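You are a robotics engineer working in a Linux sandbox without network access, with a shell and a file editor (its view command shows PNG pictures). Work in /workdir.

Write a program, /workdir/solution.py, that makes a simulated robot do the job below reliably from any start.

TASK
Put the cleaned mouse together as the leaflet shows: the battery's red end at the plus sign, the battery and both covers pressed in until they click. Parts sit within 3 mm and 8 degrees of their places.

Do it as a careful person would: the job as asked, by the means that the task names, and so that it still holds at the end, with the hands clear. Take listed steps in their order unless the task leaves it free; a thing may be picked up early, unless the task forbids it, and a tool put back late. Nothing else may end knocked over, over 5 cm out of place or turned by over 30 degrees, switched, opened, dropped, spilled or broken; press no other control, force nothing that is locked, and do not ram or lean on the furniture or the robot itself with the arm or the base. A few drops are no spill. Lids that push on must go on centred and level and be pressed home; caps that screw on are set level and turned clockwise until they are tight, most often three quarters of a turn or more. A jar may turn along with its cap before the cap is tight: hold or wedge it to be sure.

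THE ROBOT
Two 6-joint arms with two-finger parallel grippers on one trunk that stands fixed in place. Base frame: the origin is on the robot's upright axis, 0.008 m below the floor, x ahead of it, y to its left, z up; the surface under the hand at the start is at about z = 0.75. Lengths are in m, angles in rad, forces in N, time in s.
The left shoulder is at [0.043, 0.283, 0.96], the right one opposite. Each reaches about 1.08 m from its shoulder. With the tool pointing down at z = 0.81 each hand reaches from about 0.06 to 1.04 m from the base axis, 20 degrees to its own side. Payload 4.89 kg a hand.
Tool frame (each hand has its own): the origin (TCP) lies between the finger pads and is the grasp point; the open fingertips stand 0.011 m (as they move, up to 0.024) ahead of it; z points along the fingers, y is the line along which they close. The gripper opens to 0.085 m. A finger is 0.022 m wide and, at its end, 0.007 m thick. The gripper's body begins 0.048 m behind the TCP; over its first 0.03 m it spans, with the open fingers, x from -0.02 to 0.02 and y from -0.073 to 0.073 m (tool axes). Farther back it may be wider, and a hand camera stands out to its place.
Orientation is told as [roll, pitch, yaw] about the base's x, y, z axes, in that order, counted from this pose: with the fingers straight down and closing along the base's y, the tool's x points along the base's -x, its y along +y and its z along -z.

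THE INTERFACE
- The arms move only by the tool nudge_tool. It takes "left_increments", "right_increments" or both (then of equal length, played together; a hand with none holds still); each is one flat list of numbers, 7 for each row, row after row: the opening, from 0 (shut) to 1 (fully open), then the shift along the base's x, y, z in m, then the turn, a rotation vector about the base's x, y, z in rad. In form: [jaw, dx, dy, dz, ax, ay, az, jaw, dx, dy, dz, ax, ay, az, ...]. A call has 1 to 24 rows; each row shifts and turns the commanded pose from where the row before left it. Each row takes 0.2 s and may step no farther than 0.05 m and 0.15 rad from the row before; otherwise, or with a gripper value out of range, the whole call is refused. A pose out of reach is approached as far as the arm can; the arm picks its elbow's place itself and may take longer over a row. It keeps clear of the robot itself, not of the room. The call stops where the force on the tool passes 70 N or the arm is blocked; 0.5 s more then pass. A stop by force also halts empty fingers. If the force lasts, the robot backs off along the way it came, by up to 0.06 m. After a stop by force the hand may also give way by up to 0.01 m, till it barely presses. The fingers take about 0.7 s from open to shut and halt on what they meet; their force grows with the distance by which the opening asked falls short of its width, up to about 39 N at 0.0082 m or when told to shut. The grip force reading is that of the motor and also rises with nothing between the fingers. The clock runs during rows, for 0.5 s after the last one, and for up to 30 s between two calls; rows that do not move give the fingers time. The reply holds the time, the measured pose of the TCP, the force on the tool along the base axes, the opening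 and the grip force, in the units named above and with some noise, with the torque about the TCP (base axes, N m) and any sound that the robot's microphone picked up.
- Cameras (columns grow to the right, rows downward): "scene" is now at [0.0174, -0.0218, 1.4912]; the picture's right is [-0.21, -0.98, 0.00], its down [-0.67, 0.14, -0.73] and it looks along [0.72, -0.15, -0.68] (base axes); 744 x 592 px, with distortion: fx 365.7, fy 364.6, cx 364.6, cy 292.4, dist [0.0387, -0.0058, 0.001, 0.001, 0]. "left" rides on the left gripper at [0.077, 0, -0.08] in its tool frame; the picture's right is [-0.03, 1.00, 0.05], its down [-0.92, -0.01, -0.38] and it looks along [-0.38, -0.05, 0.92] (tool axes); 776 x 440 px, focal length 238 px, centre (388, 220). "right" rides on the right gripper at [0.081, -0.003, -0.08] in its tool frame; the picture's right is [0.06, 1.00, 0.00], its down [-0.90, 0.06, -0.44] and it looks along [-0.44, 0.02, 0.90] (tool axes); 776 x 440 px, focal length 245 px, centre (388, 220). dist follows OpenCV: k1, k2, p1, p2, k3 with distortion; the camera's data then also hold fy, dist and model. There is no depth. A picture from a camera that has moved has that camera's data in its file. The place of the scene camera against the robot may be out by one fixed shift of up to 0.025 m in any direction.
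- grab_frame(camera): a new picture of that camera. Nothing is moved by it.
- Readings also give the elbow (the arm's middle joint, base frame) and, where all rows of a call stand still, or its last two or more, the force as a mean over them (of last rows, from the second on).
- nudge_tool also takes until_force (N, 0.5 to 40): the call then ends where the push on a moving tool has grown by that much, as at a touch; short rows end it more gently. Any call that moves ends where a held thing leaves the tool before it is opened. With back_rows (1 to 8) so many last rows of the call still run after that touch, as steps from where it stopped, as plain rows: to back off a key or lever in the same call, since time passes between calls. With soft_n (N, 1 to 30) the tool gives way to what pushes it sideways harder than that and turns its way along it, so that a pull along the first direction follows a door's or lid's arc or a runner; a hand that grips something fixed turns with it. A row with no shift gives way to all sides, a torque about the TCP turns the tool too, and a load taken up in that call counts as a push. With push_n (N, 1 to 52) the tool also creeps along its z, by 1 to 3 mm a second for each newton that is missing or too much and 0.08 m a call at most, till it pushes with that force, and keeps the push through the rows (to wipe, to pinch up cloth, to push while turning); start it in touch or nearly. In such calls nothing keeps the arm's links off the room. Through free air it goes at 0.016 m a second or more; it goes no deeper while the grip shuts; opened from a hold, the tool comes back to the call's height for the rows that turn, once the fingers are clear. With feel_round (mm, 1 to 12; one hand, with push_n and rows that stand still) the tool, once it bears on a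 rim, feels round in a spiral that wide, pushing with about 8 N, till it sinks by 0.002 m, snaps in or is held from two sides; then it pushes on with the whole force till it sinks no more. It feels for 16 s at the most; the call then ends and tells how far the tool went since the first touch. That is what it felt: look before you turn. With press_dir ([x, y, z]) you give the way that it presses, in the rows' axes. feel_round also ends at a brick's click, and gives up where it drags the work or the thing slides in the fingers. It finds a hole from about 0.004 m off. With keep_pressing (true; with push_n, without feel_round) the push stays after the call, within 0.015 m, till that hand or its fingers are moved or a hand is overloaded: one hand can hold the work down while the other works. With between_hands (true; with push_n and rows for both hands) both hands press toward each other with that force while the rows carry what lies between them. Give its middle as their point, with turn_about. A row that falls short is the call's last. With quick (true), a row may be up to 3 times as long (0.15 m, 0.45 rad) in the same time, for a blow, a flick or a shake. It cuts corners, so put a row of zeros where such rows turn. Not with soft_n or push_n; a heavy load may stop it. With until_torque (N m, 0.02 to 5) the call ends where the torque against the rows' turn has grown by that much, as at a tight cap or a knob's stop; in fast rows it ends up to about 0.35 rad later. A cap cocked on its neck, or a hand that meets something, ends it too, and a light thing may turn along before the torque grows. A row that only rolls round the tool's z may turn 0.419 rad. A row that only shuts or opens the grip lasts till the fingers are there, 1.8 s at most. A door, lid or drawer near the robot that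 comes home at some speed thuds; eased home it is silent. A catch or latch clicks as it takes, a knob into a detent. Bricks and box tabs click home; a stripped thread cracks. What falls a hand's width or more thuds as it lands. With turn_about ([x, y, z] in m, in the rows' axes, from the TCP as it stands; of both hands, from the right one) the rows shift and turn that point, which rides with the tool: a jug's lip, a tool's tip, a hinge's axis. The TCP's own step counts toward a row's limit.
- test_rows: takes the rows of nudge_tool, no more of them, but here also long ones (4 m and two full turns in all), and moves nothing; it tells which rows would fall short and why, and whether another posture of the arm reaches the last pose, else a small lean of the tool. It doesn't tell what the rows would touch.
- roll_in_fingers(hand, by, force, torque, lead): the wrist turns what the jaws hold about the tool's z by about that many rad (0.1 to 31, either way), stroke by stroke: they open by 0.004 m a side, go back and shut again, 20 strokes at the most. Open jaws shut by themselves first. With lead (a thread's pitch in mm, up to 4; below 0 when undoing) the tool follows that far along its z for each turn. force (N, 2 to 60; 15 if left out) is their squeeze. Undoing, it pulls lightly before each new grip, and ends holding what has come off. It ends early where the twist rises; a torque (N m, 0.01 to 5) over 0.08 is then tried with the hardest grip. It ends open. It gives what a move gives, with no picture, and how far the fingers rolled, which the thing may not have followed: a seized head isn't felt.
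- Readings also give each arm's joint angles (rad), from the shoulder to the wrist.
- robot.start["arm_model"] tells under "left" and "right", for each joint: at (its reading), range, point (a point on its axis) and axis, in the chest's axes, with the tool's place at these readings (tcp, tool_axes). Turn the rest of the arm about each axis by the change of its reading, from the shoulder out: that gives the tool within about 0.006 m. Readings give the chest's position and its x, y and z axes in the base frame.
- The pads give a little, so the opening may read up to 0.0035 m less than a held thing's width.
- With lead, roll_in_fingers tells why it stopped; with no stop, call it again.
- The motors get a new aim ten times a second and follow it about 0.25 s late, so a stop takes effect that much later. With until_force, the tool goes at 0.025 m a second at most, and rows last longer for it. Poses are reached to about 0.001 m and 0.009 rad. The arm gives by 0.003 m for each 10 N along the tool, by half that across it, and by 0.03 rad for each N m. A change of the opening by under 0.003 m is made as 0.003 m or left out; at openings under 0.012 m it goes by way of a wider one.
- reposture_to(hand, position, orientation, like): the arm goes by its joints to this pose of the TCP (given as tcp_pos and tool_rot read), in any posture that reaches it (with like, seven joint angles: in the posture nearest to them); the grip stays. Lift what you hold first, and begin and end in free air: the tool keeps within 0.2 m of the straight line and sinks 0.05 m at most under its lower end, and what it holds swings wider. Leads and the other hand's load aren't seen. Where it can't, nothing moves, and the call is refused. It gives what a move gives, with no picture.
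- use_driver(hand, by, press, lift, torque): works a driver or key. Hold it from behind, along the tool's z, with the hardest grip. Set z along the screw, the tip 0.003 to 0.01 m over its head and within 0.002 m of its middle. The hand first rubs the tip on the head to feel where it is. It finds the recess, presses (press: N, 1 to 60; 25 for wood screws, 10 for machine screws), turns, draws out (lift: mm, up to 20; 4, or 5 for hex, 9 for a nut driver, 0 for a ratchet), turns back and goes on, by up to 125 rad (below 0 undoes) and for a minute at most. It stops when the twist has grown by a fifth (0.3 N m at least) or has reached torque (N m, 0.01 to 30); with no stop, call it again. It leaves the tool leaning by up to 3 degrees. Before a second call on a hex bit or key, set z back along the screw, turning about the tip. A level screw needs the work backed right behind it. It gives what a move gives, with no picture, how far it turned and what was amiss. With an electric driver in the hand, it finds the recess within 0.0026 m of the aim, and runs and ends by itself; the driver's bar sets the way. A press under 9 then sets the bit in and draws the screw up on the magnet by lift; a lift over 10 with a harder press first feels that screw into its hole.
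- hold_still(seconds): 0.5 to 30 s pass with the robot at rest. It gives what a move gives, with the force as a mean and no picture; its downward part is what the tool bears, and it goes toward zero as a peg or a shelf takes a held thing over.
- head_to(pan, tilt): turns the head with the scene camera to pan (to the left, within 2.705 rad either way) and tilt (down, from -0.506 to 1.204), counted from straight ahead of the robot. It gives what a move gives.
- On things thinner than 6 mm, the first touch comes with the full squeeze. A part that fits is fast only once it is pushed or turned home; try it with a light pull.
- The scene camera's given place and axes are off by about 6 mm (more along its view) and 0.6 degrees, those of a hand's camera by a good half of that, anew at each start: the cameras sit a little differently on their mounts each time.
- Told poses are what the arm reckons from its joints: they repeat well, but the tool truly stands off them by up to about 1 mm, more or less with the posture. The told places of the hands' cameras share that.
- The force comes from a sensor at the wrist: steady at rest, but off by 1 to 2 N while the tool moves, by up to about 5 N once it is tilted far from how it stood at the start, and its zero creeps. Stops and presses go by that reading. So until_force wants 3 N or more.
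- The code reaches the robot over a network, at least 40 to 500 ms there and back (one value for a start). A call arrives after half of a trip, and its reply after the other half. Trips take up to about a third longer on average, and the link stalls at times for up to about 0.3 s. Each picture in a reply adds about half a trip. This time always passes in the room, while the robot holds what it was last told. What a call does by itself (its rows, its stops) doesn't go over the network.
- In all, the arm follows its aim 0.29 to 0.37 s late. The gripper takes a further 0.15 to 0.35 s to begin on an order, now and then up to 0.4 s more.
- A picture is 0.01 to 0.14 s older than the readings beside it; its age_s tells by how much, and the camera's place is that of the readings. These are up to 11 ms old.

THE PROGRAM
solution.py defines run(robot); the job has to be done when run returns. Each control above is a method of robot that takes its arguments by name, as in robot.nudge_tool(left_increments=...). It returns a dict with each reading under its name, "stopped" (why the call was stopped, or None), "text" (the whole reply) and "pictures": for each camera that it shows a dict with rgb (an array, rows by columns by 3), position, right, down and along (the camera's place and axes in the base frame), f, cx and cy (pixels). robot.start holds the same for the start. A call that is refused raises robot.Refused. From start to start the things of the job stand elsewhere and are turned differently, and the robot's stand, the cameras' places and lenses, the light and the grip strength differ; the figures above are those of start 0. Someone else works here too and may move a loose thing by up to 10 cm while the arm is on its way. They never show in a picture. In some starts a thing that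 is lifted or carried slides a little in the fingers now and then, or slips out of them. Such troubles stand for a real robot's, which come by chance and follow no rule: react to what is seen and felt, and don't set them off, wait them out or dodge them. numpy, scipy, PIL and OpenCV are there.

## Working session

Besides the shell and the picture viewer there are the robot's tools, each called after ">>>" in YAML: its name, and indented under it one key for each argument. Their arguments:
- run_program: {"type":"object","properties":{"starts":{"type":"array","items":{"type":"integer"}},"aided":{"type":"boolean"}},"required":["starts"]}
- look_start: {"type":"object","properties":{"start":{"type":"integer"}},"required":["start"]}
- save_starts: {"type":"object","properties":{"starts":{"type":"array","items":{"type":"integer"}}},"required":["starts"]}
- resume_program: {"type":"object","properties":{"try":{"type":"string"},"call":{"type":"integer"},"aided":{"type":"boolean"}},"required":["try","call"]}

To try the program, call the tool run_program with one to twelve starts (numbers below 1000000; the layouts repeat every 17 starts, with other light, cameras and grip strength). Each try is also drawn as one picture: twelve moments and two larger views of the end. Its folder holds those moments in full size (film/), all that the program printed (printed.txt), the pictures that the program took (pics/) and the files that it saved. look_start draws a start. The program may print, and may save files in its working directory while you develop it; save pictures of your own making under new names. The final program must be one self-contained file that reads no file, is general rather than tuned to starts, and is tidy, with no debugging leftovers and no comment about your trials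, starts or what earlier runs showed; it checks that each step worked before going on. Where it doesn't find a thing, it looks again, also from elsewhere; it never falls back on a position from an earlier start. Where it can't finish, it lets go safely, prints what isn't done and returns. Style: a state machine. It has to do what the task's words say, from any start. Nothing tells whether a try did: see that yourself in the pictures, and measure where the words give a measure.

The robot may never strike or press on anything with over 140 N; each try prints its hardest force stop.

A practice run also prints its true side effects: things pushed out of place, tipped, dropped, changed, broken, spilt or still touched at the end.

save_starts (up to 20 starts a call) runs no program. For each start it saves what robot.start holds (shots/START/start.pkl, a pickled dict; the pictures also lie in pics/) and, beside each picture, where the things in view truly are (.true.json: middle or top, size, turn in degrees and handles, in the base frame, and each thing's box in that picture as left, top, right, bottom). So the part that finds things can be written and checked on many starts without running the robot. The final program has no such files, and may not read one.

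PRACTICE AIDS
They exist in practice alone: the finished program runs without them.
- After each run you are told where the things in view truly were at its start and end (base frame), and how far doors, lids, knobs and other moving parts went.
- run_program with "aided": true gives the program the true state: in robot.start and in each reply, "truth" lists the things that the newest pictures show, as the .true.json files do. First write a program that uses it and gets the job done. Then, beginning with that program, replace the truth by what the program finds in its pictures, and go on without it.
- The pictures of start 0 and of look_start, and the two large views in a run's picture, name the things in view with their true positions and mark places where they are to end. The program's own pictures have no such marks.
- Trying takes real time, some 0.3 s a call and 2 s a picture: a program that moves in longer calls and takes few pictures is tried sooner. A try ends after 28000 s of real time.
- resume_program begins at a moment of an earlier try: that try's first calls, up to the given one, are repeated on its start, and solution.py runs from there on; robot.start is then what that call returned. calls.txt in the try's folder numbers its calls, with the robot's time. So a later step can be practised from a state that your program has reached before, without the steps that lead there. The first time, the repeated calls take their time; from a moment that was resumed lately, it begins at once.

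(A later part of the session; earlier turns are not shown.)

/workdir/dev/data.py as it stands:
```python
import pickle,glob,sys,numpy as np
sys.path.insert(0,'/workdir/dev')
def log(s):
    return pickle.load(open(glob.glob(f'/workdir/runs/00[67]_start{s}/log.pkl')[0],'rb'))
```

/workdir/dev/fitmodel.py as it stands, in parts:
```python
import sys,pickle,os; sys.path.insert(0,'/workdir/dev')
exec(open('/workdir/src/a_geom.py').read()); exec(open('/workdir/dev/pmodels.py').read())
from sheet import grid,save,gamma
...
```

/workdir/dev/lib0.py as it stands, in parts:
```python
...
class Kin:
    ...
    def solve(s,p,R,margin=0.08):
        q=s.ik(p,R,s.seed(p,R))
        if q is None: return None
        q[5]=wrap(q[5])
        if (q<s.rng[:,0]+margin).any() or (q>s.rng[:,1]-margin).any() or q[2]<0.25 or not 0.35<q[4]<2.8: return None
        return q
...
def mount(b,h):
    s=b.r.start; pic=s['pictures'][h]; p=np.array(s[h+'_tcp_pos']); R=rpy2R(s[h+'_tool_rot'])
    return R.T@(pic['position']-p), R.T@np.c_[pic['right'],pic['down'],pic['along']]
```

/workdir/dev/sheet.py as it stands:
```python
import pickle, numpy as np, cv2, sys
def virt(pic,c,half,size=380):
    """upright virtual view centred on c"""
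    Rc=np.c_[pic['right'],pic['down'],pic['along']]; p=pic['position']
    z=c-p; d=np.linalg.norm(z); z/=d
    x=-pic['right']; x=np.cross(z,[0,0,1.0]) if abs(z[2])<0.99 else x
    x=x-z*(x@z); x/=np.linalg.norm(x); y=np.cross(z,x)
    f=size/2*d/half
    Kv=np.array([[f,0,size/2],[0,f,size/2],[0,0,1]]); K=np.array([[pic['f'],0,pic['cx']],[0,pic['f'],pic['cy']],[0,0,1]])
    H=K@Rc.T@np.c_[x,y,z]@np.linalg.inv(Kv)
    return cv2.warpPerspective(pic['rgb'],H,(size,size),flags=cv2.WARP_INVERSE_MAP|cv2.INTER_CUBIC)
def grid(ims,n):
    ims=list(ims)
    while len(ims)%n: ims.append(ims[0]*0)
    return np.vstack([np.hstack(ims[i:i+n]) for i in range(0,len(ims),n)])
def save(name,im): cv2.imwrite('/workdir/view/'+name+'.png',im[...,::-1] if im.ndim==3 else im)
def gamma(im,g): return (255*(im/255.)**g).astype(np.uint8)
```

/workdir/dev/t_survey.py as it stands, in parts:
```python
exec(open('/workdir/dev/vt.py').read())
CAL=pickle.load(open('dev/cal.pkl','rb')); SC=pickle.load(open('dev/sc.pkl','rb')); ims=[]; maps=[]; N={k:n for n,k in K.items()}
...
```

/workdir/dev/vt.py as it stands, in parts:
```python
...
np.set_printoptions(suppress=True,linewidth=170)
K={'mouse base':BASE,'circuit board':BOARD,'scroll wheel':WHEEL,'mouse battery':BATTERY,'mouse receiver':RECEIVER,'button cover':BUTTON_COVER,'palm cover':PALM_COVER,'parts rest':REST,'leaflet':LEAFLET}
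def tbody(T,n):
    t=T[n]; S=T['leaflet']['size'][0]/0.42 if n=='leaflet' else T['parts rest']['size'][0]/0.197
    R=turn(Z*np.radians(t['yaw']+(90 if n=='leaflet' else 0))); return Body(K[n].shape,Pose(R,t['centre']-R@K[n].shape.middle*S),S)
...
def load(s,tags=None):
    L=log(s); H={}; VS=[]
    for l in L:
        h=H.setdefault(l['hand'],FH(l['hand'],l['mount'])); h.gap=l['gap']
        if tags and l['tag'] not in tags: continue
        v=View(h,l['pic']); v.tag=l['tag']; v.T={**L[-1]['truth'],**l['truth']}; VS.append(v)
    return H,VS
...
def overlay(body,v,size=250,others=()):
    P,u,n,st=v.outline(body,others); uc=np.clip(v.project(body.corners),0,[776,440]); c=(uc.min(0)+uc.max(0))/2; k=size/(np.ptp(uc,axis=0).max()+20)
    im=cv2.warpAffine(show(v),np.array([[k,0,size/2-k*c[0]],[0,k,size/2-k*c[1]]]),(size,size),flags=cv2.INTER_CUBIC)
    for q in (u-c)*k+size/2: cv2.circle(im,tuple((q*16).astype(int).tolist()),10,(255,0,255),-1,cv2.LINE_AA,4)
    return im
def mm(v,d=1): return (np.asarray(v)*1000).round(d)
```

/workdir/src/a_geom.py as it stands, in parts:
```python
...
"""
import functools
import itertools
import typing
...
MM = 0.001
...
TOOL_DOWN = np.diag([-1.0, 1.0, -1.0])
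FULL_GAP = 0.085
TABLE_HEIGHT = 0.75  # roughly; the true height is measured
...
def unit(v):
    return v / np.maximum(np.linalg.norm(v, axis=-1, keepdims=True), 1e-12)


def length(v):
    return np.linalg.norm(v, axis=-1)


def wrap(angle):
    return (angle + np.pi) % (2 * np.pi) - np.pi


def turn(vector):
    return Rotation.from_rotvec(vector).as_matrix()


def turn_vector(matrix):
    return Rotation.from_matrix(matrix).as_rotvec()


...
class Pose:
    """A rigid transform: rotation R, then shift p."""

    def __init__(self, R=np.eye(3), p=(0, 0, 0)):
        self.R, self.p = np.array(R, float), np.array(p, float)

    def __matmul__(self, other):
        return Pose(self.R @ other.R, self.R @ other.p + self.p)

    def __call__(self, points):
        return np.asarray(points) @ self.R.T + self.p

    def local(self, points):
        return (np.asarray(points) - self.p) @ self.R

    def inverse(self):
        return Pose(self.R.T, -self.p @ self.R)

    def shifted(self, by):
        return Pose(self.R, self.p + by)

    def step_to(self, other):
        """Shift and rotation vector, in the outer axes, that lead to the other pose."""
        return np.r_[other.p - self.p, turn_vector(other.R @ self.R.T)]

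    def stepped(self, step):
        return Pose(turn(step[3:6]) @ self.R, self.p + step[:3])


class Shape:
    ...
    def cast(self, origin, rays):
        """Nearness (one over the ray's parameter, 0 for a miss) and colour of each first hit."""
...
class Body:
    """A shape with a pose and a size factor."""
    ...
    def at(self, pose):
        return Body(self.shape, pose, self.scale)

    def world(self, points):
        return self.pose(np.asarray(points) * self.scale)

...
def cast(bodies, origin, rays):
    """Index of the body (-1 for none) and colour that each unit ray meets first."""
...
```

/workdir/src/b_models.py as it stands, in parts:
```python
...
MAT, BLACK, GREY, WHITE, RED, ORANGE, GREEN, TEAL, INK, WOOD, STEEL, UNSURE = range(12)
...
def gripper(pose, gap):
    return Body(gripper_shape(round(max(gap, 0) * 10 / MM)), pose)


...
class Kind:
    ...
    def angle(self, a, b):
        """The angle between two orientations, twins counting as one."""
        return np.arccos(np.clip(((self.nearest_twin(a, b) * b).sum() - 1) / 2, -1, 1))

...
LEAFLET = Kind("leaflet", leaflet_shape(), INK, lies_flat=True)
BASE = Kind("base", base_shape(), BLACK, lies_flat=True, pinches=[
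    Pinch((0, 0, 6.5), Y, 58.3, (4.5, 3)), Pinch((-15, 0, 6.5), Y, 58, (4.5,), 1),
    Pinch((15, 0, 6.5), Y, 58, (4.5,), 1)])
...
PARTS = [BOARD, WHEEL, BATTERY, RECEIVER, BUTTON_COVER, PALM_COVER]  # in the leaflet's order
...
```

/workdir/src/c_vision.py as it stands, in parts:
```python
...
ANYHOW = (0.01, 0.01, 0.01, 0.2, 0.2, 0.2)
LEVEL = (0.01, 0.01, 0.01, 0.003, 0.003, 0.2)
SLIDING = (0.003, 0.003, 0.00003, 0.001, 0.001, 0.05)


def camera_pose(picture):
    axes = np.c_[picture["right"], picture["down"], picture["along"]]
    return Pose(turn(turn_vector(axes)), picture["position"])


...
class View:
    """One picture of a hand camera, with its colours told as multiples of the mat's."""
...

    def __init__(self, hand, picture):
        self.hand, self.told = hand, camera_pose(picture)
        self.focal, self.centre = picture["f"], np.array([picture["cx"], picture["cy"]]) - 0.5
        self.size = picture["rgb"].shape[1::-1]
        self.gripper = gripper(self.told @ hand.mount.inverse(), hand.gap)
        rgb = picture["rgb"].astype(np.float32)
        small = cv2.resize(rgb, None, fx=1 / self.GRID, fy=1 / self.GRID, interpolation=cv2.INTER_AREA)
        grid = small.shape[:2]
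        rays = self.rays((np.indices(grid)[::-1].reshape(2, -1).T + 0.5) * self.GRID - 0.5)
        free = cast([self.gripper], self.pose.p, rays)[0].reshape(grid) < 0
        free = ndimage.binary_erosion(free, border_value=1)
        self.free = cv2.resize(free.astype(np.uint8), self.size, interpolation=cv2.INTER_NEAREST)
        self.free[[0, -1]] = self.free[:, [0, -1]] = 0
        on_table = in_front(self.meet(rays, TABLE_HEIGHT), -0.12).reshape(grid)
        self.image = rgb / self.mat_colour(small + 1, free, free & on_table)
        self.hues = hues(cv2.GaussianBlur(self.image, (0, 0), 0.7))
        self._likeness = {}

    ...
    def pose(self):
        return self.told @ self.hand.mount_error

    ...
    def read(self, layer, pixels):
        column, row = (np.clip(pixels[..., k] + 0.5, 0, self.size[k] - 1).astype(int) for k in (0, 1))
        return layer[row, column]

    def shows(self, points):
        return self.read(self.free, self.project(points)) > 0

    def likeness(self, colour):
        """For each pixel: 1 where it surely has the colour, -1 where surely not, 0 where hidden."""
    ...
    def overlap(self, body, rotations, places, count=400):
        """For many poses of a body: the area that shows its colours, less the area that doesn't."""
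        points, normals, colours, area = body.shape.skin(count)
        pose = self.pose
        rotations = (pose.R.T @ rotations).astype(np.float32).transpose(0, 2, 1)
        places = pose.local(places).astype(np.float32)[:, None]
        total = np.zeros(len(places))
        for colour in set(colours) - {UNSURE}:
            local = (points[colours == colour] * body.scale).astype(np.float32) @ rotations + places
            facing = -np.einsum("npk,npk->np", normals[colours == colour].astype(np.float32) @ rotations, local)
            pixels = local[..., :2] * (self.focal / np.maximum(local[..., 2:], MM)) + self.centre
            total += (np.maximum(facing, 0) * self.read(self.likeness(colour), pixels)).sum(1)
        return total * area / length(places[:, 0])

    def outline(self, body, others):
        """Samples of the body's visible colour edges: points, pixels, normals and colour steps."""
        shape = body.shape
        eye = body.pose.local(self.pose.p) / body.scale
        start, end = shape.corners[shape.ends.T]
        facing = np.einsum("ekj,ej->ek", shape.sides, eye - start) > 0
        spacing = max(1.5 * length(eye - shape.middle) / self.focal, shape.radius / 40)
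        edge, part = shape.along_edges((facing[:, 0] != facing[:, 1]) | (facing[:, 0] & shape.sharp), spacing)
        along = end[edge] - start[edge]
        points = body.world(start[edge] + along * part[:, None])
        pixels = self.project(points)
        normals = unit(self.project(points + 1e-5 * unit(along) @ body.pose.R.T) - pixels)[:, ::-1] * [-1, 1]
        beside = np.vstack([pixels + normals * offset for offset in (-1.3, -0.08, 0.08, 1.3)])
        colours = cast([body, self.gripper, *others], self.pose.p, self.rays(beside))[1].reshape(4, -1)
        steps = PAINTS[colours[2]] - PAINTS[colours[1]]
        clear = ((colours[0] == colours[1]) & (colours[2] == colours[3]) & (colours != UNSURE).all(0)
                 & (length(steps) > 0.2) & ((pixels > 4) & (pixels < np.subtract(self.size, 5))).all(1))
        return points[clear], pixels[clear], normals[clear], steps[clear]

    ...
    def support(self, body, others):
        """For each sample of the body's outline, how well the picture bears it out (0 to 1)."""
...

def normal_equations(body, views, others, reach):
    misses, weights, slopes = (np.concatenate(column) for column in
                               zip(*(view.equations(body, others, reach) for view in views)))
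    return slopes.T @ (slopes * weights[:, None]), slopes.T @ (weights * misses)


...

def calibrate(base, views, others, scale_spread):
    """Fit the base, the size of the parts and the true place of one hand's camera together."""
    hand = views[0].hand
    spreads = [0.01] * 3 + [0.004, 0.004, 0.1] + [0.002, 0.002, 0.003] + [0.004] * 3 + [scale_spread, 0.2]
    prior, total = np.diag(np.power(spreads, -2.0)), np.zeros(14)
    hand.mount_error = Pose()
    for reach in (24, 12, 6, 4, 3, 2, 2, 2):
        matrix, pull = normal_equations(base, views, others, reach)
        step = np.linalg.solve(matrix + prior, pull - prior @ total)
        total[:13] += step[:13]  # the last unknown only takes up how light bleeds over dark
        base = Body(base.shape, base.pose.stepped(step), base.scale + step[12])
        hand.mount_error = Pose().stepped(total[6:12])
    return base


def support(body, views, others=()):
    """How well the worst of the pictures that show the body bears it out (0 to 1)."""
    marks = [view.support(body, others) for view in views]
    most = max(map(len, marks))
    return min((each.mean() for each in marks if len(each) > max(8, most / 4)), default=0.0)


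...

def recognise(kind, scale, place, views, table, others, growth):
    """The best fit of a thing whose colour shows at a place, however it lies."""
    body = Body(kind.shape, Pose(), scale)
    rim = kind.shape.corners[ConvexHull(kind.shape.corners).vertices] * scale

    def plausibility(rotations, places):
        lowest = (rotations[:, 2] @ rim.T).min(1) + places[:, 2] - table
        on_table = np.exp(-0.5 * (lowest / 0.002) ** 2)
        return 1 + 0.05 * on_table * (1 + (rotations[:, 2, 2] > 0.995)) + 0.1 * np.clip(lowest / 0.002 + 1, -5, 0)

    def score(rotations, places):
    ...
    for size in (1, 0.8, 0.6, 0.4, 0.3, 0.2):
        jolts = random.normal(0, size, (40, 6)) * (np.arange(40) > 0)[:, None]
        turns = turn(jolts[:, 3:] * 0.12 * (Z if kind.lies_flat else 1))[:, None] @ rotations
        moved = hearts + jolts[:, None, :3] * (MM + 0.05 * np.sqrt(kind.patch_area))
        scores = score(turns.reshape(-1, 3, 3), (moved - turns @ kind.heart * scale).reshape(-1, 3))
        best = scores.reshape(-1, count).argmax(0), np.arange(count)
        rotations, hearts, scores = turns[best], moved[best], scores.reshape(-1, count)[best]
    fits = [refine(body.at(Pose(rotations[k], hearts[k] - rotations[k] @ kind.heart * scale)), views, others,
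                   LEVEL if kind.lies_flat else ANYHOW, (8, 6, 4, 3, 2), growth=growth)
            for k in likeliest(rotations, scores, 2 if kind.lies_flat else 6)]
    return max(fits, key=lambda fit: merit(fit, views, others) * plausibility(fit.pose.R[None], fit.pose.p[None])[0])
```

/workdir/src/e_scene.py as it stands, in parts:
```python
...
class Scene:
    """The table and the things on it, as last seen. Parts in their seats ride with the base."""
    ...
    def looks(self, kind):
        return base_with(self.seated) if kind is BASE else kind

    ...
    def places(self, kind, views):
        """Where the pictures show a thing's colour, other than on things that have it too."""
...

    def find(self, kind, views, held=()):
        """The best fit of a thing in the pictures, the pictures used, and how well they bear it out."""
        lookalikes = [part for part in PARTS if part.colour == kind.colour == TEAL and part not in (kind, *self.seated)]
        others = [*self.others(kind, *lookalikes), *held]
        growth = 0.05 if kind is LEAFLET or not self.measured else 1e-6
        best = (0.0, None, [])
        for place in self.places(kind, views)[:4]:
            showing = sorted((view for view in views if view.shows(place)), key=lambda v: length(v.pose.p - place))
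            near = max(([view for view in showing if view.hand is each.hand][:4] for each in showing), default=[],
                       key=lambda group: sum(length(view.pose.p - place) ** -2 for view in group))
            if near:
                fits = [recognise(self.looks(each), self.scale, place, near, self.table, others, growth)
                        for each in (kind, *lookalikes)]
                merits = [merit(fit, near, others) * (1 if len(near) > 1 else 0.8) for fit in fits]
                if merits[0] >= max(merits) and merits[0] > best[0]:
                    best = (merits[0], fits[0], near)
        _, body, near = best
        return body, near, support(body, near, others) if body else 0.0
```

```bash
cd /workdir; export OMP_NUM_THREADS=1 OPENBLAS_NUM_THREADS=1; cat > dev/t_x.py <<'EOF'
exec(open('/workdir/dev/vt.py').read())
ims=[]
_m=merit
def merit(b,v,o):
    r=_m(b,v,o); LOG.append('%.4f(%.0f)'%(r,np.degrees(BASE.angle(b.pose.R,b0.pose.R)))); return r
for s in range(17,34):
  for tag in ('survey','mouse base'):
    if tag=='survey' and s not in (23,27,33): continue
    H,VS=load(s,[tag]); sc=Scene(); LOG=[]
    if not VS: continue
    b0=tbody(VS[-1].T,'mouse base')
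    b,vs,sup=sc.find(BASE,VS)
    if b is None: print(s,tag,'none'); continue
    print(s,tag,mm(b.middle-b0.middle),'%.0f sup %.2f S %.3f'%(np.degrees(BASE.angle(b.pose.R,b0.pose.R)),sup,b.scale/b0.scale),LOG)
EOF
python3 dev/t_x.py
```

```text
17 mouse base [-1.2 -3.1 -6.4] 0 sup 0.94 S 1.007 ['0.0693(0)', '0.0356(180)', '0.0693(0)', '0.0095(178)', '0.0062(10)', '0.0095(178)']
18 mouse base [-1.5 -2.8 -3.5] 0 sup 0.87 S 1.002 ['0.0638(0)', '0.0197(180)', '0.0638(0)', '0.0079(28)', '0.0078(152)', '0.0079(28)', '0.0082(180)', '0.0074(2)', '0.0082(180)']
19 mouse base [ 1.  -1.8  1.4] 1 sup 0.89 S 1.000 ['0.0651(1)', '0.0321(179)', '0.0651(1)']
20 mouse base [-0.4 -5.2  4.5] 1 sup 0.79 S 0.999 ['0.0616(1)', '0.0245(180)', '0.0616(1)', '0.0106(151)', '0.0091(171)', '0.0106(151)', '0.0061(26)', '0.0059(156)', '0.0061(26)', '0.0000(41)', '0.0009(151)', '0.0009(151)']
21 mouse base [-2.3 -0.2  2.7] 0 sup 0.62 S 0.987 ['0.0239(180)', '0.0541(0)', '0.0541(0)', '0.0064(152)', '0.0058(34)', '0.0064(152)', '0.0041(132)', '0.0059(111)', '0.0041(132)']
22 mouse base [-1.  -0.2  6.5] 0 sup 0.81 S 1.000 ['0.0636(0)', '0.0334(179)', '0.0636(0)']
23 survey [-3.  -6.8 -3.5] 180 sup 0.71 S 0.994 ['0.0504(180)', '0.0375(5)', '0.0504(180)', '0.0026(159)', '0.0000(30)', '0.0026(159)', '0.0000(75)', '0.0000(108)', '0.0000(75)', '0.0000(132)', '0.0000(62)', '0.0000(132)']
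23 mouse base [ 8.5 -1.3  9.2] 3 sup 0.28 S 0.959 ['0.0230(3)', '0.0179(179)', '0.0230(3)', '0.0098(41)', '0.0130(58)', '0.0130(58)', '0.0066(8)', '0.0055(164)', '0.0055(164)', '0.0106(35)', '0.0152(142)', '0.0152(142)']
24 mouse base [-1.7  0.8  2.8] 0 sup 0.66 S 1.000 ['0.0584(0)', '0.0233(179)', '0.0584(0)', '0.0025(175)', '0.0046(23)', '0.0046(23)']
25 mouse base [ 0.9 -4.4 -8. ] 180 sup 0.30 S 1.003 ['0.0113(12)', '0.0272(180)', '0.0272(180)', '0.0042(179)', '0.0032(4)', '0.0042(179)', '0.0080(83)', '0.0089(22)', '0.0089(22)']
26 mouse base [-0.1 -2.7  1.8] 1 sup 0.74 S 1.003 ['0.0591(1)', '0.0295(179)', '0.0591(1)', '0.0070(88)', '0.0071(114)', '0.0071(114)', '0.0041(159)', '0.0046(74)', '0.0041(159)']
27 survey [ -0.7   2.2 -10.6] 176 sup 0.39 S 0.947 ['0.0264(176)', '0.0162(19)', '0.0264(176)', '0.0000(124)', '0.0000(74)', '0.0000(124)', '0.0000(141)', '0.0000(38)', '0.0000(141)', '0.0000(40)', '0.0000(137)', '0.0000(40)']
27 mouse base [ 4.9 -6.8  6.7] 2 sup 0.18 S 1.003 ['0.0126(2)', '0.0118(169)', '0.0126(2)', '0.0087(26)', '0.0072(163)', '0.0087(26)', '0.0132(29)', '0.0122(147)', '0.0132(29)', '0.0110(47)', '0.0080(127)', '0.0110(47)']
28 mouse base [ 0.1 -3.1  2.3] 0 sup 0.90 S 1.003 ['0.0661(0)', '0.0363(180)', '0.0661(0)']
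29 mouse base [ 1.3 -8.2 11.5] 2 sup 0.23 S 1.024 ['0.0202(2)', '0.0097(177)', '0.0202(2)']
30 mouse base [-3.6 -7.1  4.8] 1 sup 0.84 S 1.002 ['0.0602(1)', '0.0294(179)', '0.0602(1)']
31 mouse base [-3.4 -5.3 -7.4] 0 sup 0.90 S 0.999 ['0.0660(0)', '0.0167(174)', '0.0660(0)', '0.0084(26)', '0.0089(3)', '0.0089(3)', '0.0054(59)', '0.0041(42)', '0.0054(59)']
32 mouse base [ 2.1  3.8 -1.7] 0 sup 0.86 S 1.000 ['0.0631(0)', '0.0192(175)', '0.0631(0)', '0.0084(92)', '0.0088(140)', '0.0088(140)', '0.0037(159)', '0.0027(26)', '0.0037(159)', '0.0068(167)', '0.0032(14)', '0.0068(167)']
33 survey [ 0.2 -1.   1. ] 1 sup 0.35 S 0.974 ['0.0322(1)', '0.0298(179)', '0.0322(1)', '0.0097(16)', '0.0077(151)', '0.0097(16)', '0.0000(14)', '0.0000(165)', '0.0000(14)']
33 mouse base [-2.4  0.  -0.5] 5 sup 0.22 S 0.957 ['0.0164(5)', '0.0118(170)', '0.0164(5)', '0.0085(86)', '0.0075(95)', '0.0075(95)', '0.0048(158)', '0.0045(11)', '0.0045(11)']
```

```bash
cd /workdir; export OMP_NUM_THREADS=1 OPENBLAS_NUM_THREADS=1; cat > dev/t_x.py <<'EOF'
exec(open('/workdir/dev/vt.py').read())
ims=[]
_r=refine
def refine(b,*a,**k):
    r=_r(b,*a,**k); LOG.append((b,r)); return r
for s in (23,25,27,29,33):
    H,VS=load(s,['mouse base']); sc=Scene(); LOG=[]
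    b0=tbody(VS[-1].T,'mouse base')
    print(s,[mm(p-b0.world(BASE.heart),0) for p in sc.places(BASE,VS)])
    b,vs,sup=sc.find(BASE,VS)
    for a,r in LOG[:2]: print('   ',mm(b0.pose.step_to(a.pose),0),mm(b0.pose.step_to(r.pose),0))
    a,r=min(LOG[:2],key=lambda x:BASE.angle(x[0].pose.R,b0.pose.R))
    ims+=[overlay(a,v,170) for v in VS]+[overlay(r,v,170) for v in VS]
    for v in VS:
        v.image=np.dstack([v.likeness(BLACK)+1]*3); ims.append(overlay(a,v,170))
save('a',grid(ims,9))
EOF
python3 dev/t_x.py
```

```text
23 [array([ 6., -2.,  2.]), array([-229.,  -60.,   14.]), array([-180.,    0.,   14.]), array([-124.,   92.,   14.])]
    [  12.   -2.   13.    0.    0. -141.] [  8.  -1.   9.   1.   0. -54.]
    [    9.    -3.    12.    -0.    -0. -3044.] [    9.    -3.     8.     2.    -1. -3117.]
25 [array([ 7., -1., -5.]), array([-189.,   65.,   12.]), array([-243., -119.,   12.])]
    [  5.   2.  10.   0.   0. 231.] [  4.   2.  10.   0.  -0. 207.]
    [    1.    -6.   -17.    -0.    -0. -3126.] [    1.    -4.    -8.    -1.    -7. -3133.]
27 [array([  9., -11.,  -6.]), array([-307.,  513.,    9.]), array([-321.,  386.,    9.]), array([-236.,  -60.,    9.]), array([-237.,   68.,    9.]), array([-170.,    5.,    9.])]
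    [ 5. -7.  8.  0.  0. 62.] [ 5. -7.  7.  0. -0. 39.]
    [   -0.    -7.     7.    -0.    -0. -2929.] [   -0.    -7.     7.     0.    -1. -2945.]
29 [array([  1., -11.,   3.])]
    [  1. -11.  15.   0.   0.  15.] [  1.  -8.  11.  -2.   0. -30.]
    [    1.   -13.    15.    -0.    -0. -3052.] [    0.   -13.    12.    -1.    -1. -3095.]
33 [array([-1.,  0., -2.]), array([-195.,   71.,   -2.]), array([-171.,    7.,   -2.])]
    [ -1.  -1.  -1.   0.   0. 126.] [-2.  0. -0.  1. -4. 89.]
    [   -4.     2.    -2.    -0.    -0. -2913.] [   -4.     2.     0.     2.    -3. -2960.]
```

View /workdir/view/a.png

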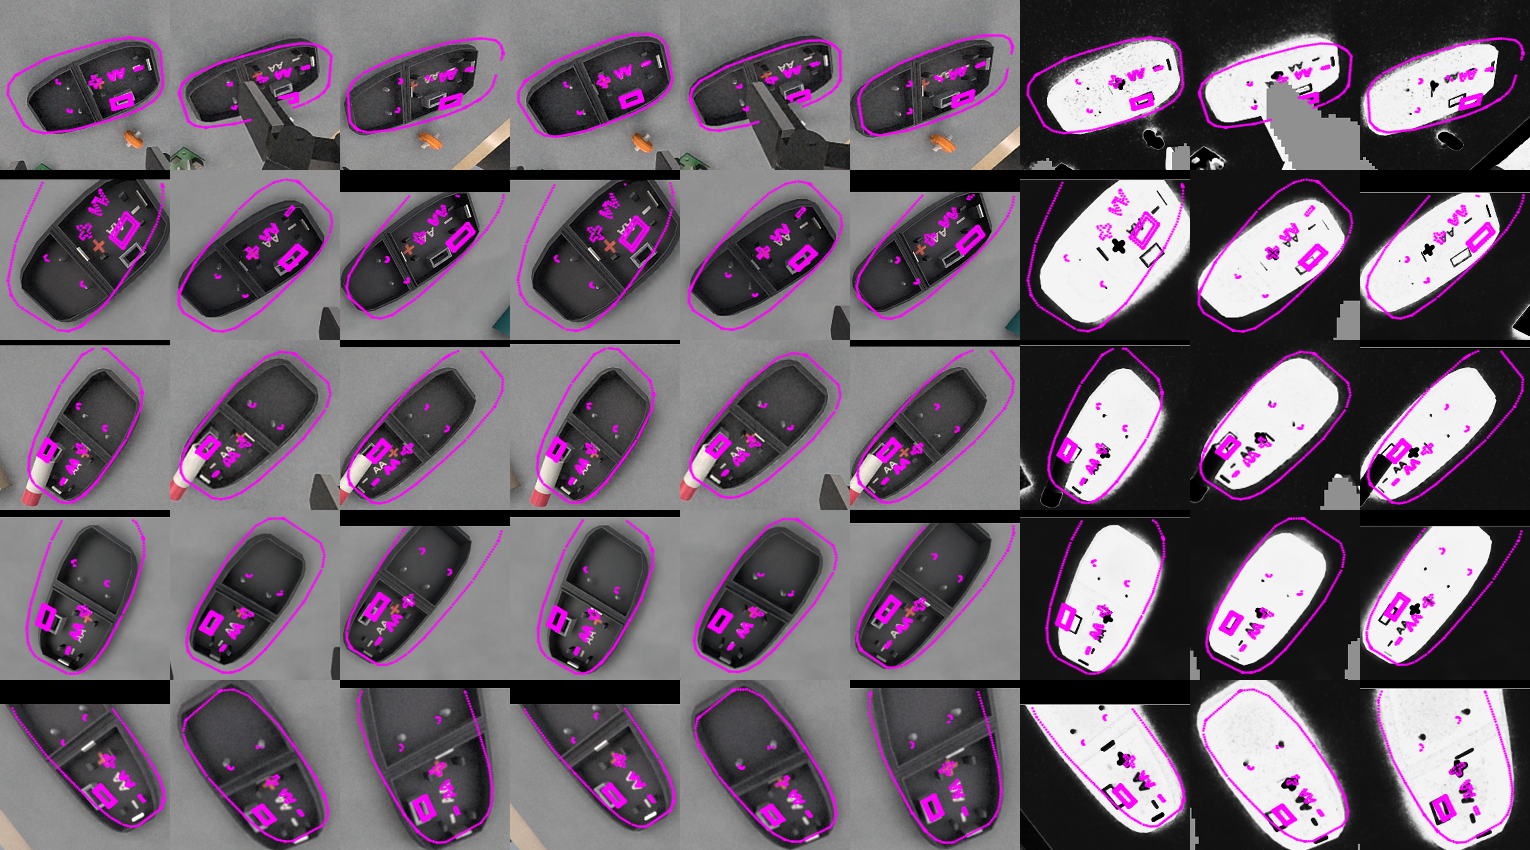

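```bash
cd /workdir; export OMP_NUM_THREADS=1 OPENBLAS_NUM_THREADS=1; python3 - <<'EOF'
p='src/c_vision.py'; s=open(p).read()
s=s.replace("""        return total * area / length(places[:, 0])
""","""        distances = length(places[:, 0])
        return total * area * distances.mean() ** 2 / distances ** 3
""")
s=s.replace('''def recognise(kind, scale, place, views, table, others, growth):
    """The best fit of a thing whose colour shows at a place, however it lies."""''','''def recognise(kind, scale, place, views, table, slack, others, growth):
    """The best fit of a thing whose colour shows at a place, however it lies, and the fit's merit."""''')
s=s.replace("""        lowest = (rotations[:, 2] @ rim.T).min(1) + places[:, 2] - table
        on_table = np.exp(-0.5 * (lowest / 0.002) ** 2)
        return 1 + 0.05 * on_table * (1 + (rotations[:, 2, 2] > 0.995)) + 0.1 * np.clip(lowest / 0.002 + 1, -5, 0)
""","""        lowest = ((rotations[:, 2] @ rim.T).min(1) + places[:, 2] - table) / slack
        on_table = np.exp(-0.5 * lowest ** 2)
        return 1 + 0.05 * on_table * (1 + (rotations[:, 2, 2] > 0.995)) + 0.1 * np.clip(lowest + 1, -5, 0)
""")
s=s.replace("""                   LEVEL if kind.lies_flat else ANYHOW, (8, 6, 4, 3, 2), growth=growth)""","""                   LEVEL if kind.lies_flat else ANYHOW, (8, 8, 6, 4, 3, 2), growth=growth)""")
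s=s.replace("""    return max(fits, key=lambda fit: merit(fit, views, others) * plausibility(fit.pose.R[None], fit.pose.p[None])[0])
""","""    merits = [merit(fit, views, others) * plausibility(fit.pose.R[None], fit.pose.p[None])[0] for fit in fits]
    return fits[np.argmax(merits)], max(merits)
""")
open(p,'w').write(s)
p='src/e_scene.py'; s=open(p).read()
i=s.index("    def find(")
s=s[:i]+'''    def fit_at(self, kind, place, views, others):
        sized = self.measured and kind is not LEAFLET
        slack = 2 * MM if self.measured and views[0].hand.calibrated else 0.02
        fits = [recognise(self.looks(kind), scale, place, views, self.table, slack, others, 1e-6 if sized else 0.05)
                for scale in ((self.scale,) if sized else (0.94, 1.0, 1.06))]
        return max(fits, key=lambda fit: fit[1])

    def find(self, kind, views, held=()):
        """The best fit of a thing in the pictures, the pictures used, and how well they bear it out."""
        lookalikes = [part for part in PARTS if part.colour == kind.colour == TEAL and part not in (kind, *self.seated)]
        others = [*self.others(kind, *lookalikes), *held]
        best = (0.0, None, [])
        for place in self.places(kind, views)[:4]:
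            showing = sorted((view for view in views if view.shows(place)), key=lambda v: length(v.pose.p - place))
            near = max(([view for view in showing if view.hand is each.hand][:4] for each in showing), default=[],
                       key=lambda group: sum(length(view.pose.p - place) ** -2 for view in group))
            if near:
                body, worth = self.fit_at(kind, place, near, others)
                rank = worth * (1 if len(near) > 1 else 0.8)
                if rank > best[0] and all(self.fit_at(each, place, near, others)[1] < worth for each in lookalikes):
                    best = (rank, body, near)
        _, body, near = best
        return body, near, support(body, near, others) if body else 0.0


'''
open(p,'w').write(s)
EOF
cat > dev/t_x.py <<'EOF'
exec(open('/workdir/dev/vt.py').read())
for s in map(int,sys.argv[1:]):
  for tag in ('survey','mouse base'):
    H,VS=load(s,[tag]); sc=Scene(); LOG=[]
    if not VS: continue
    b0=tbody(VS[-1].T,'mouse base'); t=time.time()
    b,vs,sup=sc.find(BASE,VS)
    if b is None: print(s,tag,'none'); continue
    print(s,tag,mm(b.middle-b0.middle),'%.0f sup %.2f S %.3f'%(np.degrees(BASE.angle(b.pose.R,b0.pose.R)),sup,b.scale/b0.scale),'%.0fs'%(time.time()-t))
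EOF
(python3 dev/t_x.py 17 18 19 20 21 22 23 24 25 > /tmp/o1 2>&1 &  python3 dev/t_x.py 26 27 28 29 30 31 32 33 > /tmp/o2 2>&1; wait); cat /tmp/o1 /tmp/o2
```

```text
17 survey [ 2.4  0.6 -6.1] 0 sup 0.93 S 0.999 4s
17 mouse base [-1.2 -3.1 -6.4] 0 sup 0.94 S 1.007 2s
18 survey [-1.1  3.3 -4.1] 0 sup 0.88 S 0.998 2s
18 mouse base [-1.5 -2.8 -3.5] 0 sup 0.87 S 1.002 2s
19 survey [0.4 1.6 1.6] 0 sup 0.88 S 0.996 4s
19 mouse base [ 1.  -1.8  1.4] 1 sup 0.89 S 1.000 1s
20 survey [-5.4  2.5  3.7] 1 sup 0.84 S 0.995 3s
20 mouse base [-0.4 -5.2  4.4] 1 sup 0.80 S 1.000 3s
21 survey [ 1.5 -3.4  0.2] 0 sup 0.90 S 0.993 4s
21 mouse base [-1.7 -0.6  1.5] 0 sup 0.93 S 0.999 3s
22 survey [ 0.4 -0.9  5.6] 0 sup 0.87 S 0.998 2s
22 mouse base [-1.  -0.2  6.4] 0 sup 0.82 S 1.001 1s
23 survey [-2.8 -6.8 -3.6] 0 sup 0.83 S 0.996 3s
23 mouse base [ 3.9  2.  -5.2] 1 sup 0.88 S 1.004 2s
24 survey [ 0.6 -0.9  2.9] 0 sup 0.79 S 0.997 3s
24 mouse base [-1.8  0.7  2.6] 0 sup 0.76 S 1.002 2s
25 survey [ 4.1  3.6 -4.4] 0 sup 0.86 S 0.996 3s
25 mouse base [ 1.1 -3.9 -5.7] 0 sup 0.92 S 1.001 2s
26 survey [-2.5  0.4  1.8] 1 sup 0.66 S 0.995 3s
26 mouse base [-0.1 -2.6  1.8] 1 sup 0.74 S 1.003 2s
27 survey [ -1.3   4.8 -11.8] 1 sup 0.66 S 0.994 4s
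27 mouse base [ 0.3 -3.4 -8.6] 1 sup 0.69 S 1.003 2s
28 survey [-2.   1.7  2.5] 0 sup 0.92 S 0.998 3s
28 mouse base [ 0.1 -3.1  2.3] 0 sup 0.90 S 1.003 1s
29 survey [-2.8 -0.2  1.5] 0 sup 0.87 S 0.992 2s
29 mouse base [ 1.2 -2.6  2.3] 1 sup 0.88 S 1.003 1s
30 survey [ 8.3 -0.3  3.4] 1 sup 0.79 S 0.995 4s
30 mouse base [-3.6 -7.1  4.8] 1 sup 0.84 S 1.002 1s
31 survey [ 5.1  0.5 -8.6] 1 sup 0.89 S 0.993 4s
31 mouse base [-3.4 -5.3 -7.4] 0 sup 0.90 S 0.999 2s
32 survey [ 1.3 -3.1 -2.9] 0 sup 0.64 S 1.000 4s
32 mouse base [ 2.1  3.8 -1.7] 0 sup 0.87 S 1.001 3s
33 survey [-1.2 -2.4  3.9] 1 sup 0.59 S 0.998 2s
33 mouse base [-2.1  1.9  4.7] 0 sup 0.75 S 1.001 3s
```

```bash
cd /workdir; python3 - <<'EOF'
p='src/a_geom.py'; s=open(p).read()
s=s.replace('''    """A rigid transform: rotation R, then shift p."""
''','''    """A rigid transform, or an array of them: rotation R, then shift p."""
''')
s=s.replace('''        return Pose(self.R @ other.R, self.R @ other.p + self.p)
''','''        return Pose(self.R @ other.R, (self.R @ other.p[..., None])[..., 0] + self.p)

    def __getitem__(self, index):
        return Pose(self.R[index], self.p[index])

    @staticmethod
    def stack(poses):
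        return Pose([pose.R for pose in poses], [pose.p for pose in poses])
''')
s=s.replace("import functools\n","import collections\nimport functools\n")
open(p,'w').write(s)

p='src/c_vision.py'; s=open(p).read()
s=s.replace("""    def __init__(self, hand, picture):
        self.hand, self.told = hand, camera_pose(picture)""","""    def __init__(self, hand, picture, of_load=False):
        self.hand, self.told = hand, camera_pose(picture)""")
s=s.replace("""        self.gripper = gripper(self.told @ hand.mount.inverse(), hand.gap)
""","""        self.tool = self.told @ hand.mount.inverse()
        self.in_the_way = hand.bodies(self.tool)[:1 if of_load else 2]
""")
s=s.replace("cast([self.gripper], self.pose.p, rays)","cast(self.in_the_way, self.pose.p, rays)").replace("cast([body, self.gripper, *others]","cast([body, *self.in_the_way, *others]")
s=s.replace('''def calibrate(base, views, others, scale_spread):
    """Fit the base, the size of the parts and the true place of one hand's camera together."""
    hand = views[0].hand
    spreads = [0.01] * 3 + [0.004, 0.004, 0.1] + [0.002, 0.002, 0.003] + [0.004] * 3 + [scale_spread, 0.2]
''','''def calibrate(body, views, others, spreads, growth):
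    """Fit a body, its size and the true place of one hand's camera together."""
    hand = views[0].hand
    spreads = [*spreads, 0.002, 0.002, 0.003, 0.004, 0.004, 0.004, growth, 0.2]
''').replace("""normal_equations(base, views, others, reach)
        step = np.linalg.solve(matrix + prior""","""normal_equations(body, views, others, reach)
        step = np.linalg.solve(matrix + prior""").replace("""        base = Body(base.shape, base.pose.stepped(step), base.scale + step[12])
        hand.mount_error = Pose().stepped(total[6:12])
    return base""","""        body = Body(body.shape, body.pose.stepped(step), body.scale + step[12])
        hand.mount_error = Pose().stepped(total[6:12])
    return body""")
s=s.replace("SLIDING = (0.003, 0.003, 0.00003, 0.001, 0.001, 0.05)\n","SLIDING = (0.003, 0.003, 0.00003, 0.001, 0.001, 0.05)\nIN_FINGERS = (0.00015, 0.0003, 0.0005, 0.005, 0.03, 0.01)\n")
open(p,'w').write(s)

p='src/e_scene.py'; s=open(p).read()
s=s.replace("def find(self, kind, views, held=()):","def find(self, kind, views, doubted=()):").replace("others = [*self.others(kind, *lookalikes), *held]","others = self.others(kind, *lookalikes)")
s=s.replace("rank = worth * (1 if len(near) > 1 else 0.8)","rank = worth * (1 if len(near) > 1 else 0.8) * 0.3 ** sum(length(place - p) < 0.025 for p in doubted)")
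open(p,'w').write(s)
EOF
cat > src/d_robot.py <<'EOF'
# ---------------------------------------------------------------------------------------------
# The robot
# ---------------------------------------------------------------------------------------------

class Arm:
    """Kinematics of one arm: a turntable, three parallel hinges, a wrist bend and a wrist roll."""

    JOINTS = [0, 1, 3, 4, 5, 6]

    def __init__(self, model, chest):
        self.at = np.array(model["at"])[self.JOINTS]
        self.limits = np.array(model["range"])[self.JOINTS]
        self.points = np.array(model["point"])[self.JOINTS] + chest
        self.axes = unit(np.array(model["axis"])[self.JOINTS])
        self.tool = Pose(turn(turn_vector(np.transpose(model["tool_axes"]))), model["tcp"] + chest)
        self.shoulder = self.points[0]

    def pose(self, joints):
        pose = Pose()
        for point, rotation in zip(self.points, turn(self.axes * (joints - self.at)[:, None])):
            pose = pose @ Pose(rotation, point - rotation @ point)
        return pose @ self.tool

    def joints(self, poses):
        """Joint angles for an array of poses, in the posture of the start.

        They are not finite where a pose is out of reach or would bring the wrist down on the table.
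        """
        def angle_about(axis, a, b):
            return np.arctan2(np.cross(a, b) @ axis, (a * b).sum(-1) - (a @ axis) * (b @ axis))

        def flat(v):
            return v - np.multiply.outer(v @ hinge, hinge)

        points, axes = self.points, self.axes
        hinge, bend_axis, roll_axis = axes[1], axes[4], axes[5]
        home = points[5] + roll_axis * ((points[4] - points[5]) @ roll_axis)
        rotations = poses.R @ self.tool.R.T
        wrist = poses.p + rotations @ (home - self.tool.p) - points[0]
        upper, lower = flat(points[2] - points[1]), flat(points[3] - points[2])
        with np.errstate(invalid="ignore"):
            aside = np.arccos((home - points[0]) @ hinge / length(wrist[:, :2]))
            swing = angle_about(Z, hinge, wrist) - aside * np.sign(angle_about(Z, hinge, home - points[0]))
            back = turn(np.outer(-swing, Z))
            rotations, wrist = back @ rotations, np.einsum("nij,nj->ni", back, wrist) + points[0]
            pointing = rotations @ roll_axis
            bend = np.arcsin(pointing @ hinge) - np.arcsin(roll_axis @ hinge)
            bend *= np.sign(np.cross(bend_axis, roll_axis) @ hinge)
            pitch = angle_about(hinge, roll_axis, pointing)
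            pitched = turn(np.outer(pitch, hinge))
            roll = angle_about(roll_axis, np.einsum("nji,nj->ni", rotations, pitched @ bend_axis), bend_axis)
            forearm_end = wrist + pitched @ (points[3] - home)
            span = flat(forearm_end - points[1])
            folded = angle_about(hinge, upper, lower)
            cosine = (length(span) ** 2 - upper @ upper - lower @ lower) / (2 * length(upper) * length(lower))
            elbow = np.sign(folded) * np.arccos(cosine) - folded
        stretched = upper + np.outer(np.cos(elbow), lower) + np.outer(np.sin(elbow), np.cross(hinge, lower))
        lift = angle_about(hinge, stretched, span)
        senses = np.r_[np.sign([axes[0] @ Z, 1, axes[2] @ hinge, axes[3] @ hinge]), 1, 1]
        joints = self.at + senses * np.c_[wrap(swing), lift, elbow, pitch - lift - elbow, bend, roll]
        joints[:, 5] = wrap(joints[:, 5])
        joints[forearm_end[:, 2] < TABLE_HEIGHT + 0.085] = np.nan
        return joints

    def strain(self, poses):
        """How awkward each of an array of poses is; infinite where it is not safely reached."""
        joints = self.joints(poses)
        elbow, bend, roll = joints.T[[2, 4, 5]]
        tilt = np.arccos(np.clip(-poses.R[:, 2, 2], -1, 1))
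        inside = ((joints > self.limits[:, 0] + 0.12) & (joints < self.limits[:, 1] - 0.12)).all(1)
        cost = 3 * tilt + 6 * np.maximum(0.65 - elbow, 0) + 0.05 * abs(roll) + np.maximum(abs(roll) - 2.6, 0)
        return np.where(inside & (elbow > 0.35) & (np.sin(bend) > 0.4) & (tilt < STEEPEST_TILT), cost, np.inf)

    def distance(self, points):
        """The level distance from the shoulder."""
        return length((points - self.shoulder)[..., :2])

    def outward(self, point):
        return unit((point - self.shoulder) * [1, 1, 0])


class Blocked(Exception):
    """A move through free air was stopped."""


class Hand:
    """One arm with its gripper and its camera."""

    MOST_ROWS = 24

    def __init__(self, robot, name):
        self.robot, self.name = robot, name
        self.arm = Arm(robot.start["arm_model"][name], np.array(robot.start["chest position"]))
        self.side = np.sign(self.arm.shoulder[1])
        self.clicks = 0
        self.note(robot.start)
        self.aim, self.jaw = self.pose, min(self.gap, FULL_GAP)
        self.mount = self.pose.inverse() @ camera_pose(self.picture())
        self.mount_error, self.calibrated = Pose(), False
        self.tints = []
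        self.load = None  # the body in the fingers, in the tool's frame

    def note(self, reply):
        rotation = Rotation.from_euler("xyz", reply[f"{self.name}_tool_rot"]).as_matrix()
        self.pose = Pose(rotation @ TOOL_DOWN, reply[f"{self.name}_tcp_pos"])
        self.gap = reply[f"{self.name}_finger_gap"]
        self.force = np.array(reply[f"{self.name}_contact_force"])
        self.joints = np.array(reply[f"{self.name}_joint angles"])[Arm.JOINTS]
        self.clicks += reply["text"].lower().count("click")

    def bodies(self, pose):
        """The gripper and its load, as they would stand at a pose."""
        return [gripper(pose, self.gap), *([self.load.at(pose @ self.load.pose)] if self.load else [])]

    def picture(self):
        return self.robot.grab_frame(camera=self.name)["pictures"][self.name]

    def look(self):
        return View(self, self.picture())

    def follow(self, poses, step=0.045, **options):
        """Go through the poses in straight lines; a repeated pose is a pause. Tells of a stop."""
        rows, previous = [], self.aim
        for pose in poses:
            change = previous.step_to(pose)
            count = int(max(1, np.ceil(length(change[:3]) / step), np.ceil(length(change[3:]) / 0.145)))
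            rows += [[self.jaw / FULL_GAP, *(change / count)]] * count
            previous = pose
        for first in range(0, len(rows), self.MOST_ROWS):
            numbers = np.ravel(rows[first:first + self.MOST_ROWS]).tolist()
            reply = self.robot.nudge_tool(**{f"{self.name}_increments": numbers}, **options)
            self.note(reply)
            if reply["stopped"]:
                self.aim = self.pose
                return reply["stopped"]
        self.aim = previous
        return None

    def glide(self, poses, step=0.045):
        """Follow poses through free air and come to rest."""
        stopped = self.follow([*poses, poses[-1]], step)
        if stopped:
            raise Blocked(stopped)
        miss = self.aim.step_to(self.pose)
        self.aim = self.aim.stepped(miss * (0.3 if length(miss[:3]) < 1.5 * MM else 1.0))

    def settle(self, goal):
        """Go straight to a pose and take out what the joints' friction leaves over."""
        self.glide([goal], 0.02)
        for _ in range(3):
            miss = self.pose.step_to(goal)
            if length(miss[:3]) < 0.3 * MM and length(miss[3:]) < 0.005:
                break
            self.glide([self.aim.stepped(0.7 * miss)])

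    def feel(self, shift, force, step=MM):
        """Move slowly by a shift, or until the push has grown by a force. Tells whether it was stopped."""
        goal = self.aim.shifted(shift)
        return bool(self.follow([goal, goal], step, until_force=force))

    def open_to(self, gap):
        self.jaw = float(np.clip(gap, 0, FULL_GAP))
        self.follow([self.aim, self.aim])

    def swing(self, start, goal):
        """Poses between two poses, with every joint turning evenly."""
        ends = self.arm.joints(Pose.stack([start, goal]))
        if not np.isfinite(ends[0]).all():
            ends[0] = self.joints
        if not np.isfinite(ends[1]).all():
            raise Blocked("out of reach")
        count = int(max(length(ends[1] - ends[0]) / 0.14, length(goal.p - start.p) / 0.04)) + 1
        return [self.arm.pose(joints) for joints in np.linspace(*ends, count + 1)[1:-1]]


EOF
sed -i 's/^TABLE_HEIGHT = .*/&\nSTEEPEST_TILT = 1.1/' src/a_geom.py; ls runs/006_start17; head -30 runs/006_start17/calls.txt; python3 - <<'EOF'
import pickle
d=pickle.load(open('/workdir/shots/0/start.pkl','rb')); print(d.keys()); print(d['text'][:1500])
import json,glob
print(open(glob.glob('/workdir/shots/0/pics/*scene*.true.json')[0]).read()[:2500])
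EOF
```

```text
calls.txt
film
film.png
log.pkl
pics
printed.txt
solution.py
1 0.1 s grab_frame
2 0.4 s grab_frame
3 3.8 s nudge_tool
4 6.4 s nudge_tool
5 8.9 s nudge_tool
6 9.1 s grab_frame
7 11.8 s nudge_tool
8 11.9 s grab_frame
9 14.0 s nudge_tool
10 14.2 s grab_frame
11 16.6 s nudge_tool
12 16.8 s grab_frame
13 19.8 s nudge_tool
14 22.2 s nudge_tool
15 22.4 s grab_frame
16 25.1 s nudge_tool
17 25.3 s grab_frame
18 27.4 s nudge_tool
19 27.6 s grab_frame
20 30.0 s nudge_tool
21 30.2 s grab_frame
22 33.2 s nudge_tool
23 38.8 s nudge_tool
24 40.4 s nudge_tool
25 40.5 s grab_frame
26 42.6 s nudge_tool
27 42.7 s grab_frame
28 44.4 s nudge_tool
29 44.6 s grab_frame
30 50.4 s nudge_tool
dict_keys(['stopped', 'text', 'time', 'left_tcp_pos', 'left_tool_rot', 'left_contact_force', 'left_torque', 'left_finger_gap', 'left_gripper_force', 'left_joint angles', 'left_elbow', 'right_tcp_pos', 'right_tool_rot', 'right_contact_force', 'right_torque', 'right_finger_gap', 'right_gripper_force', 'right_joint angles', 'right_elbow', 'chest position', 'chest axes', 'head pan, tilt', 'pictures', 'arm_model'])
time: 0.0
left_tcp_pos: [0.6271, 0.2163, 1.0401]
left_tool_rot: [0.0, 0.0, -0.002]
left_contact_force: [0.0, 0.0, 0.0]
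left_torque: [0.0, 0.0, 0.0]
left_finger_gap: 0.0851
left_gripper_force: 0.1
left_joint angles: [0.12, 0.251, 0.0, 1.552, 1.803, 1.571, 0.12]
left_elbow: [0.164, 0.4, 1.3721]
right_tcp_pos: [0.623, -0.4051, 1.0416]
right_tool_rot: [0.0, 0.0, -0.002]
right_contact_force: [0.0, 0.0, 0.0]
right_torque: [0.0, 0.0, 0.0]
right_finger_gap: 0.0851
right_gripper_force: 0.0
right_joint angles: [-0.213, 0.159, 0.0, 1.66, 1.819, 1.571, -0.213]
right_elbow: [0.127, -0.4271, 1.38]
chest position: [0.0, -0.0, 0.96]
chest axes: [[1.0, -0.0005, 0.0], [0.0005, 1.0, 0.0], [0.0, 0.0, 1.0]]
head pan, tilt: [-0.208, 0.747]
{"time_s": 0.0, "things": [{"name": "mouse base", "centre": [0.816, -0.137, 0.757], "size": [0.11, 0.055, 0.014], "yaw": 177.0, "tilt": 0, "foot_top_z": [0.75, 0.764], "box": [338, 268, 358, 296]}, {"name": "circuit board", "centre": [0.758, 0.025, 0.76], "size": [0.032, 0.034, 0.02], "yaw": -76.0, "tilt": 0, "foot_top_z": [0.75, 0.77], "box": [287, 297, 301, 311]}, {"name": "scroll wheel", "centre": [0.942, -0.043, 0.76], "size": [0.021, 0.018, 0.021], "yaw": -154.0, "tilt": 0, "foot_top_z": [0.75, 0.771], "box": [308, 255, 314, 262]}, {"name": "mouse receiver", "centre": [0.761, -0.094, 0.76], "size": [0.014, 0.006, 0.019], "yaw": -150.0, "tilt": 0, "foot_top_z": [0.75, 0.769], "box": [334, 292, 339, 299]}, {"name": "mouse battery", "centre": [0.796, -0.054, 0.757], "size": [0.047, 0.013, 0.013], "yaw": -36.0, "tilt": 0, "foot_top_z": [0.75, 0.763], "box": [315, 284, 326, 297]}, {"name": "button cover", "centre": [0.856, -0.327, 0.763], "size": [0.049, 0.055, 0.025], "yaw": -161.0, "tilt": 0, "foot_top_z": [0.75, 0.775], "box": [394, 254, 415, 272]}, {"name": "palm cover", "centre": [0.675, -0.27, 0.763], "size": [0.06, 0.055, 0.026], "yaw": 112.0, "tilt": 0, "foot_top_z":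 [0.75, 0.776], "box": [390, 300, 418, 321]}, {"name": "parts rest", "centre": [0.814, 0.153, 0.757], "size": [0.185, 0.076, 0.015], "yaw": -42.0, "tilt": 180, "foot_top_z": [0.75, 0.765], "box": [210, 272, 279, 325]}]}
```

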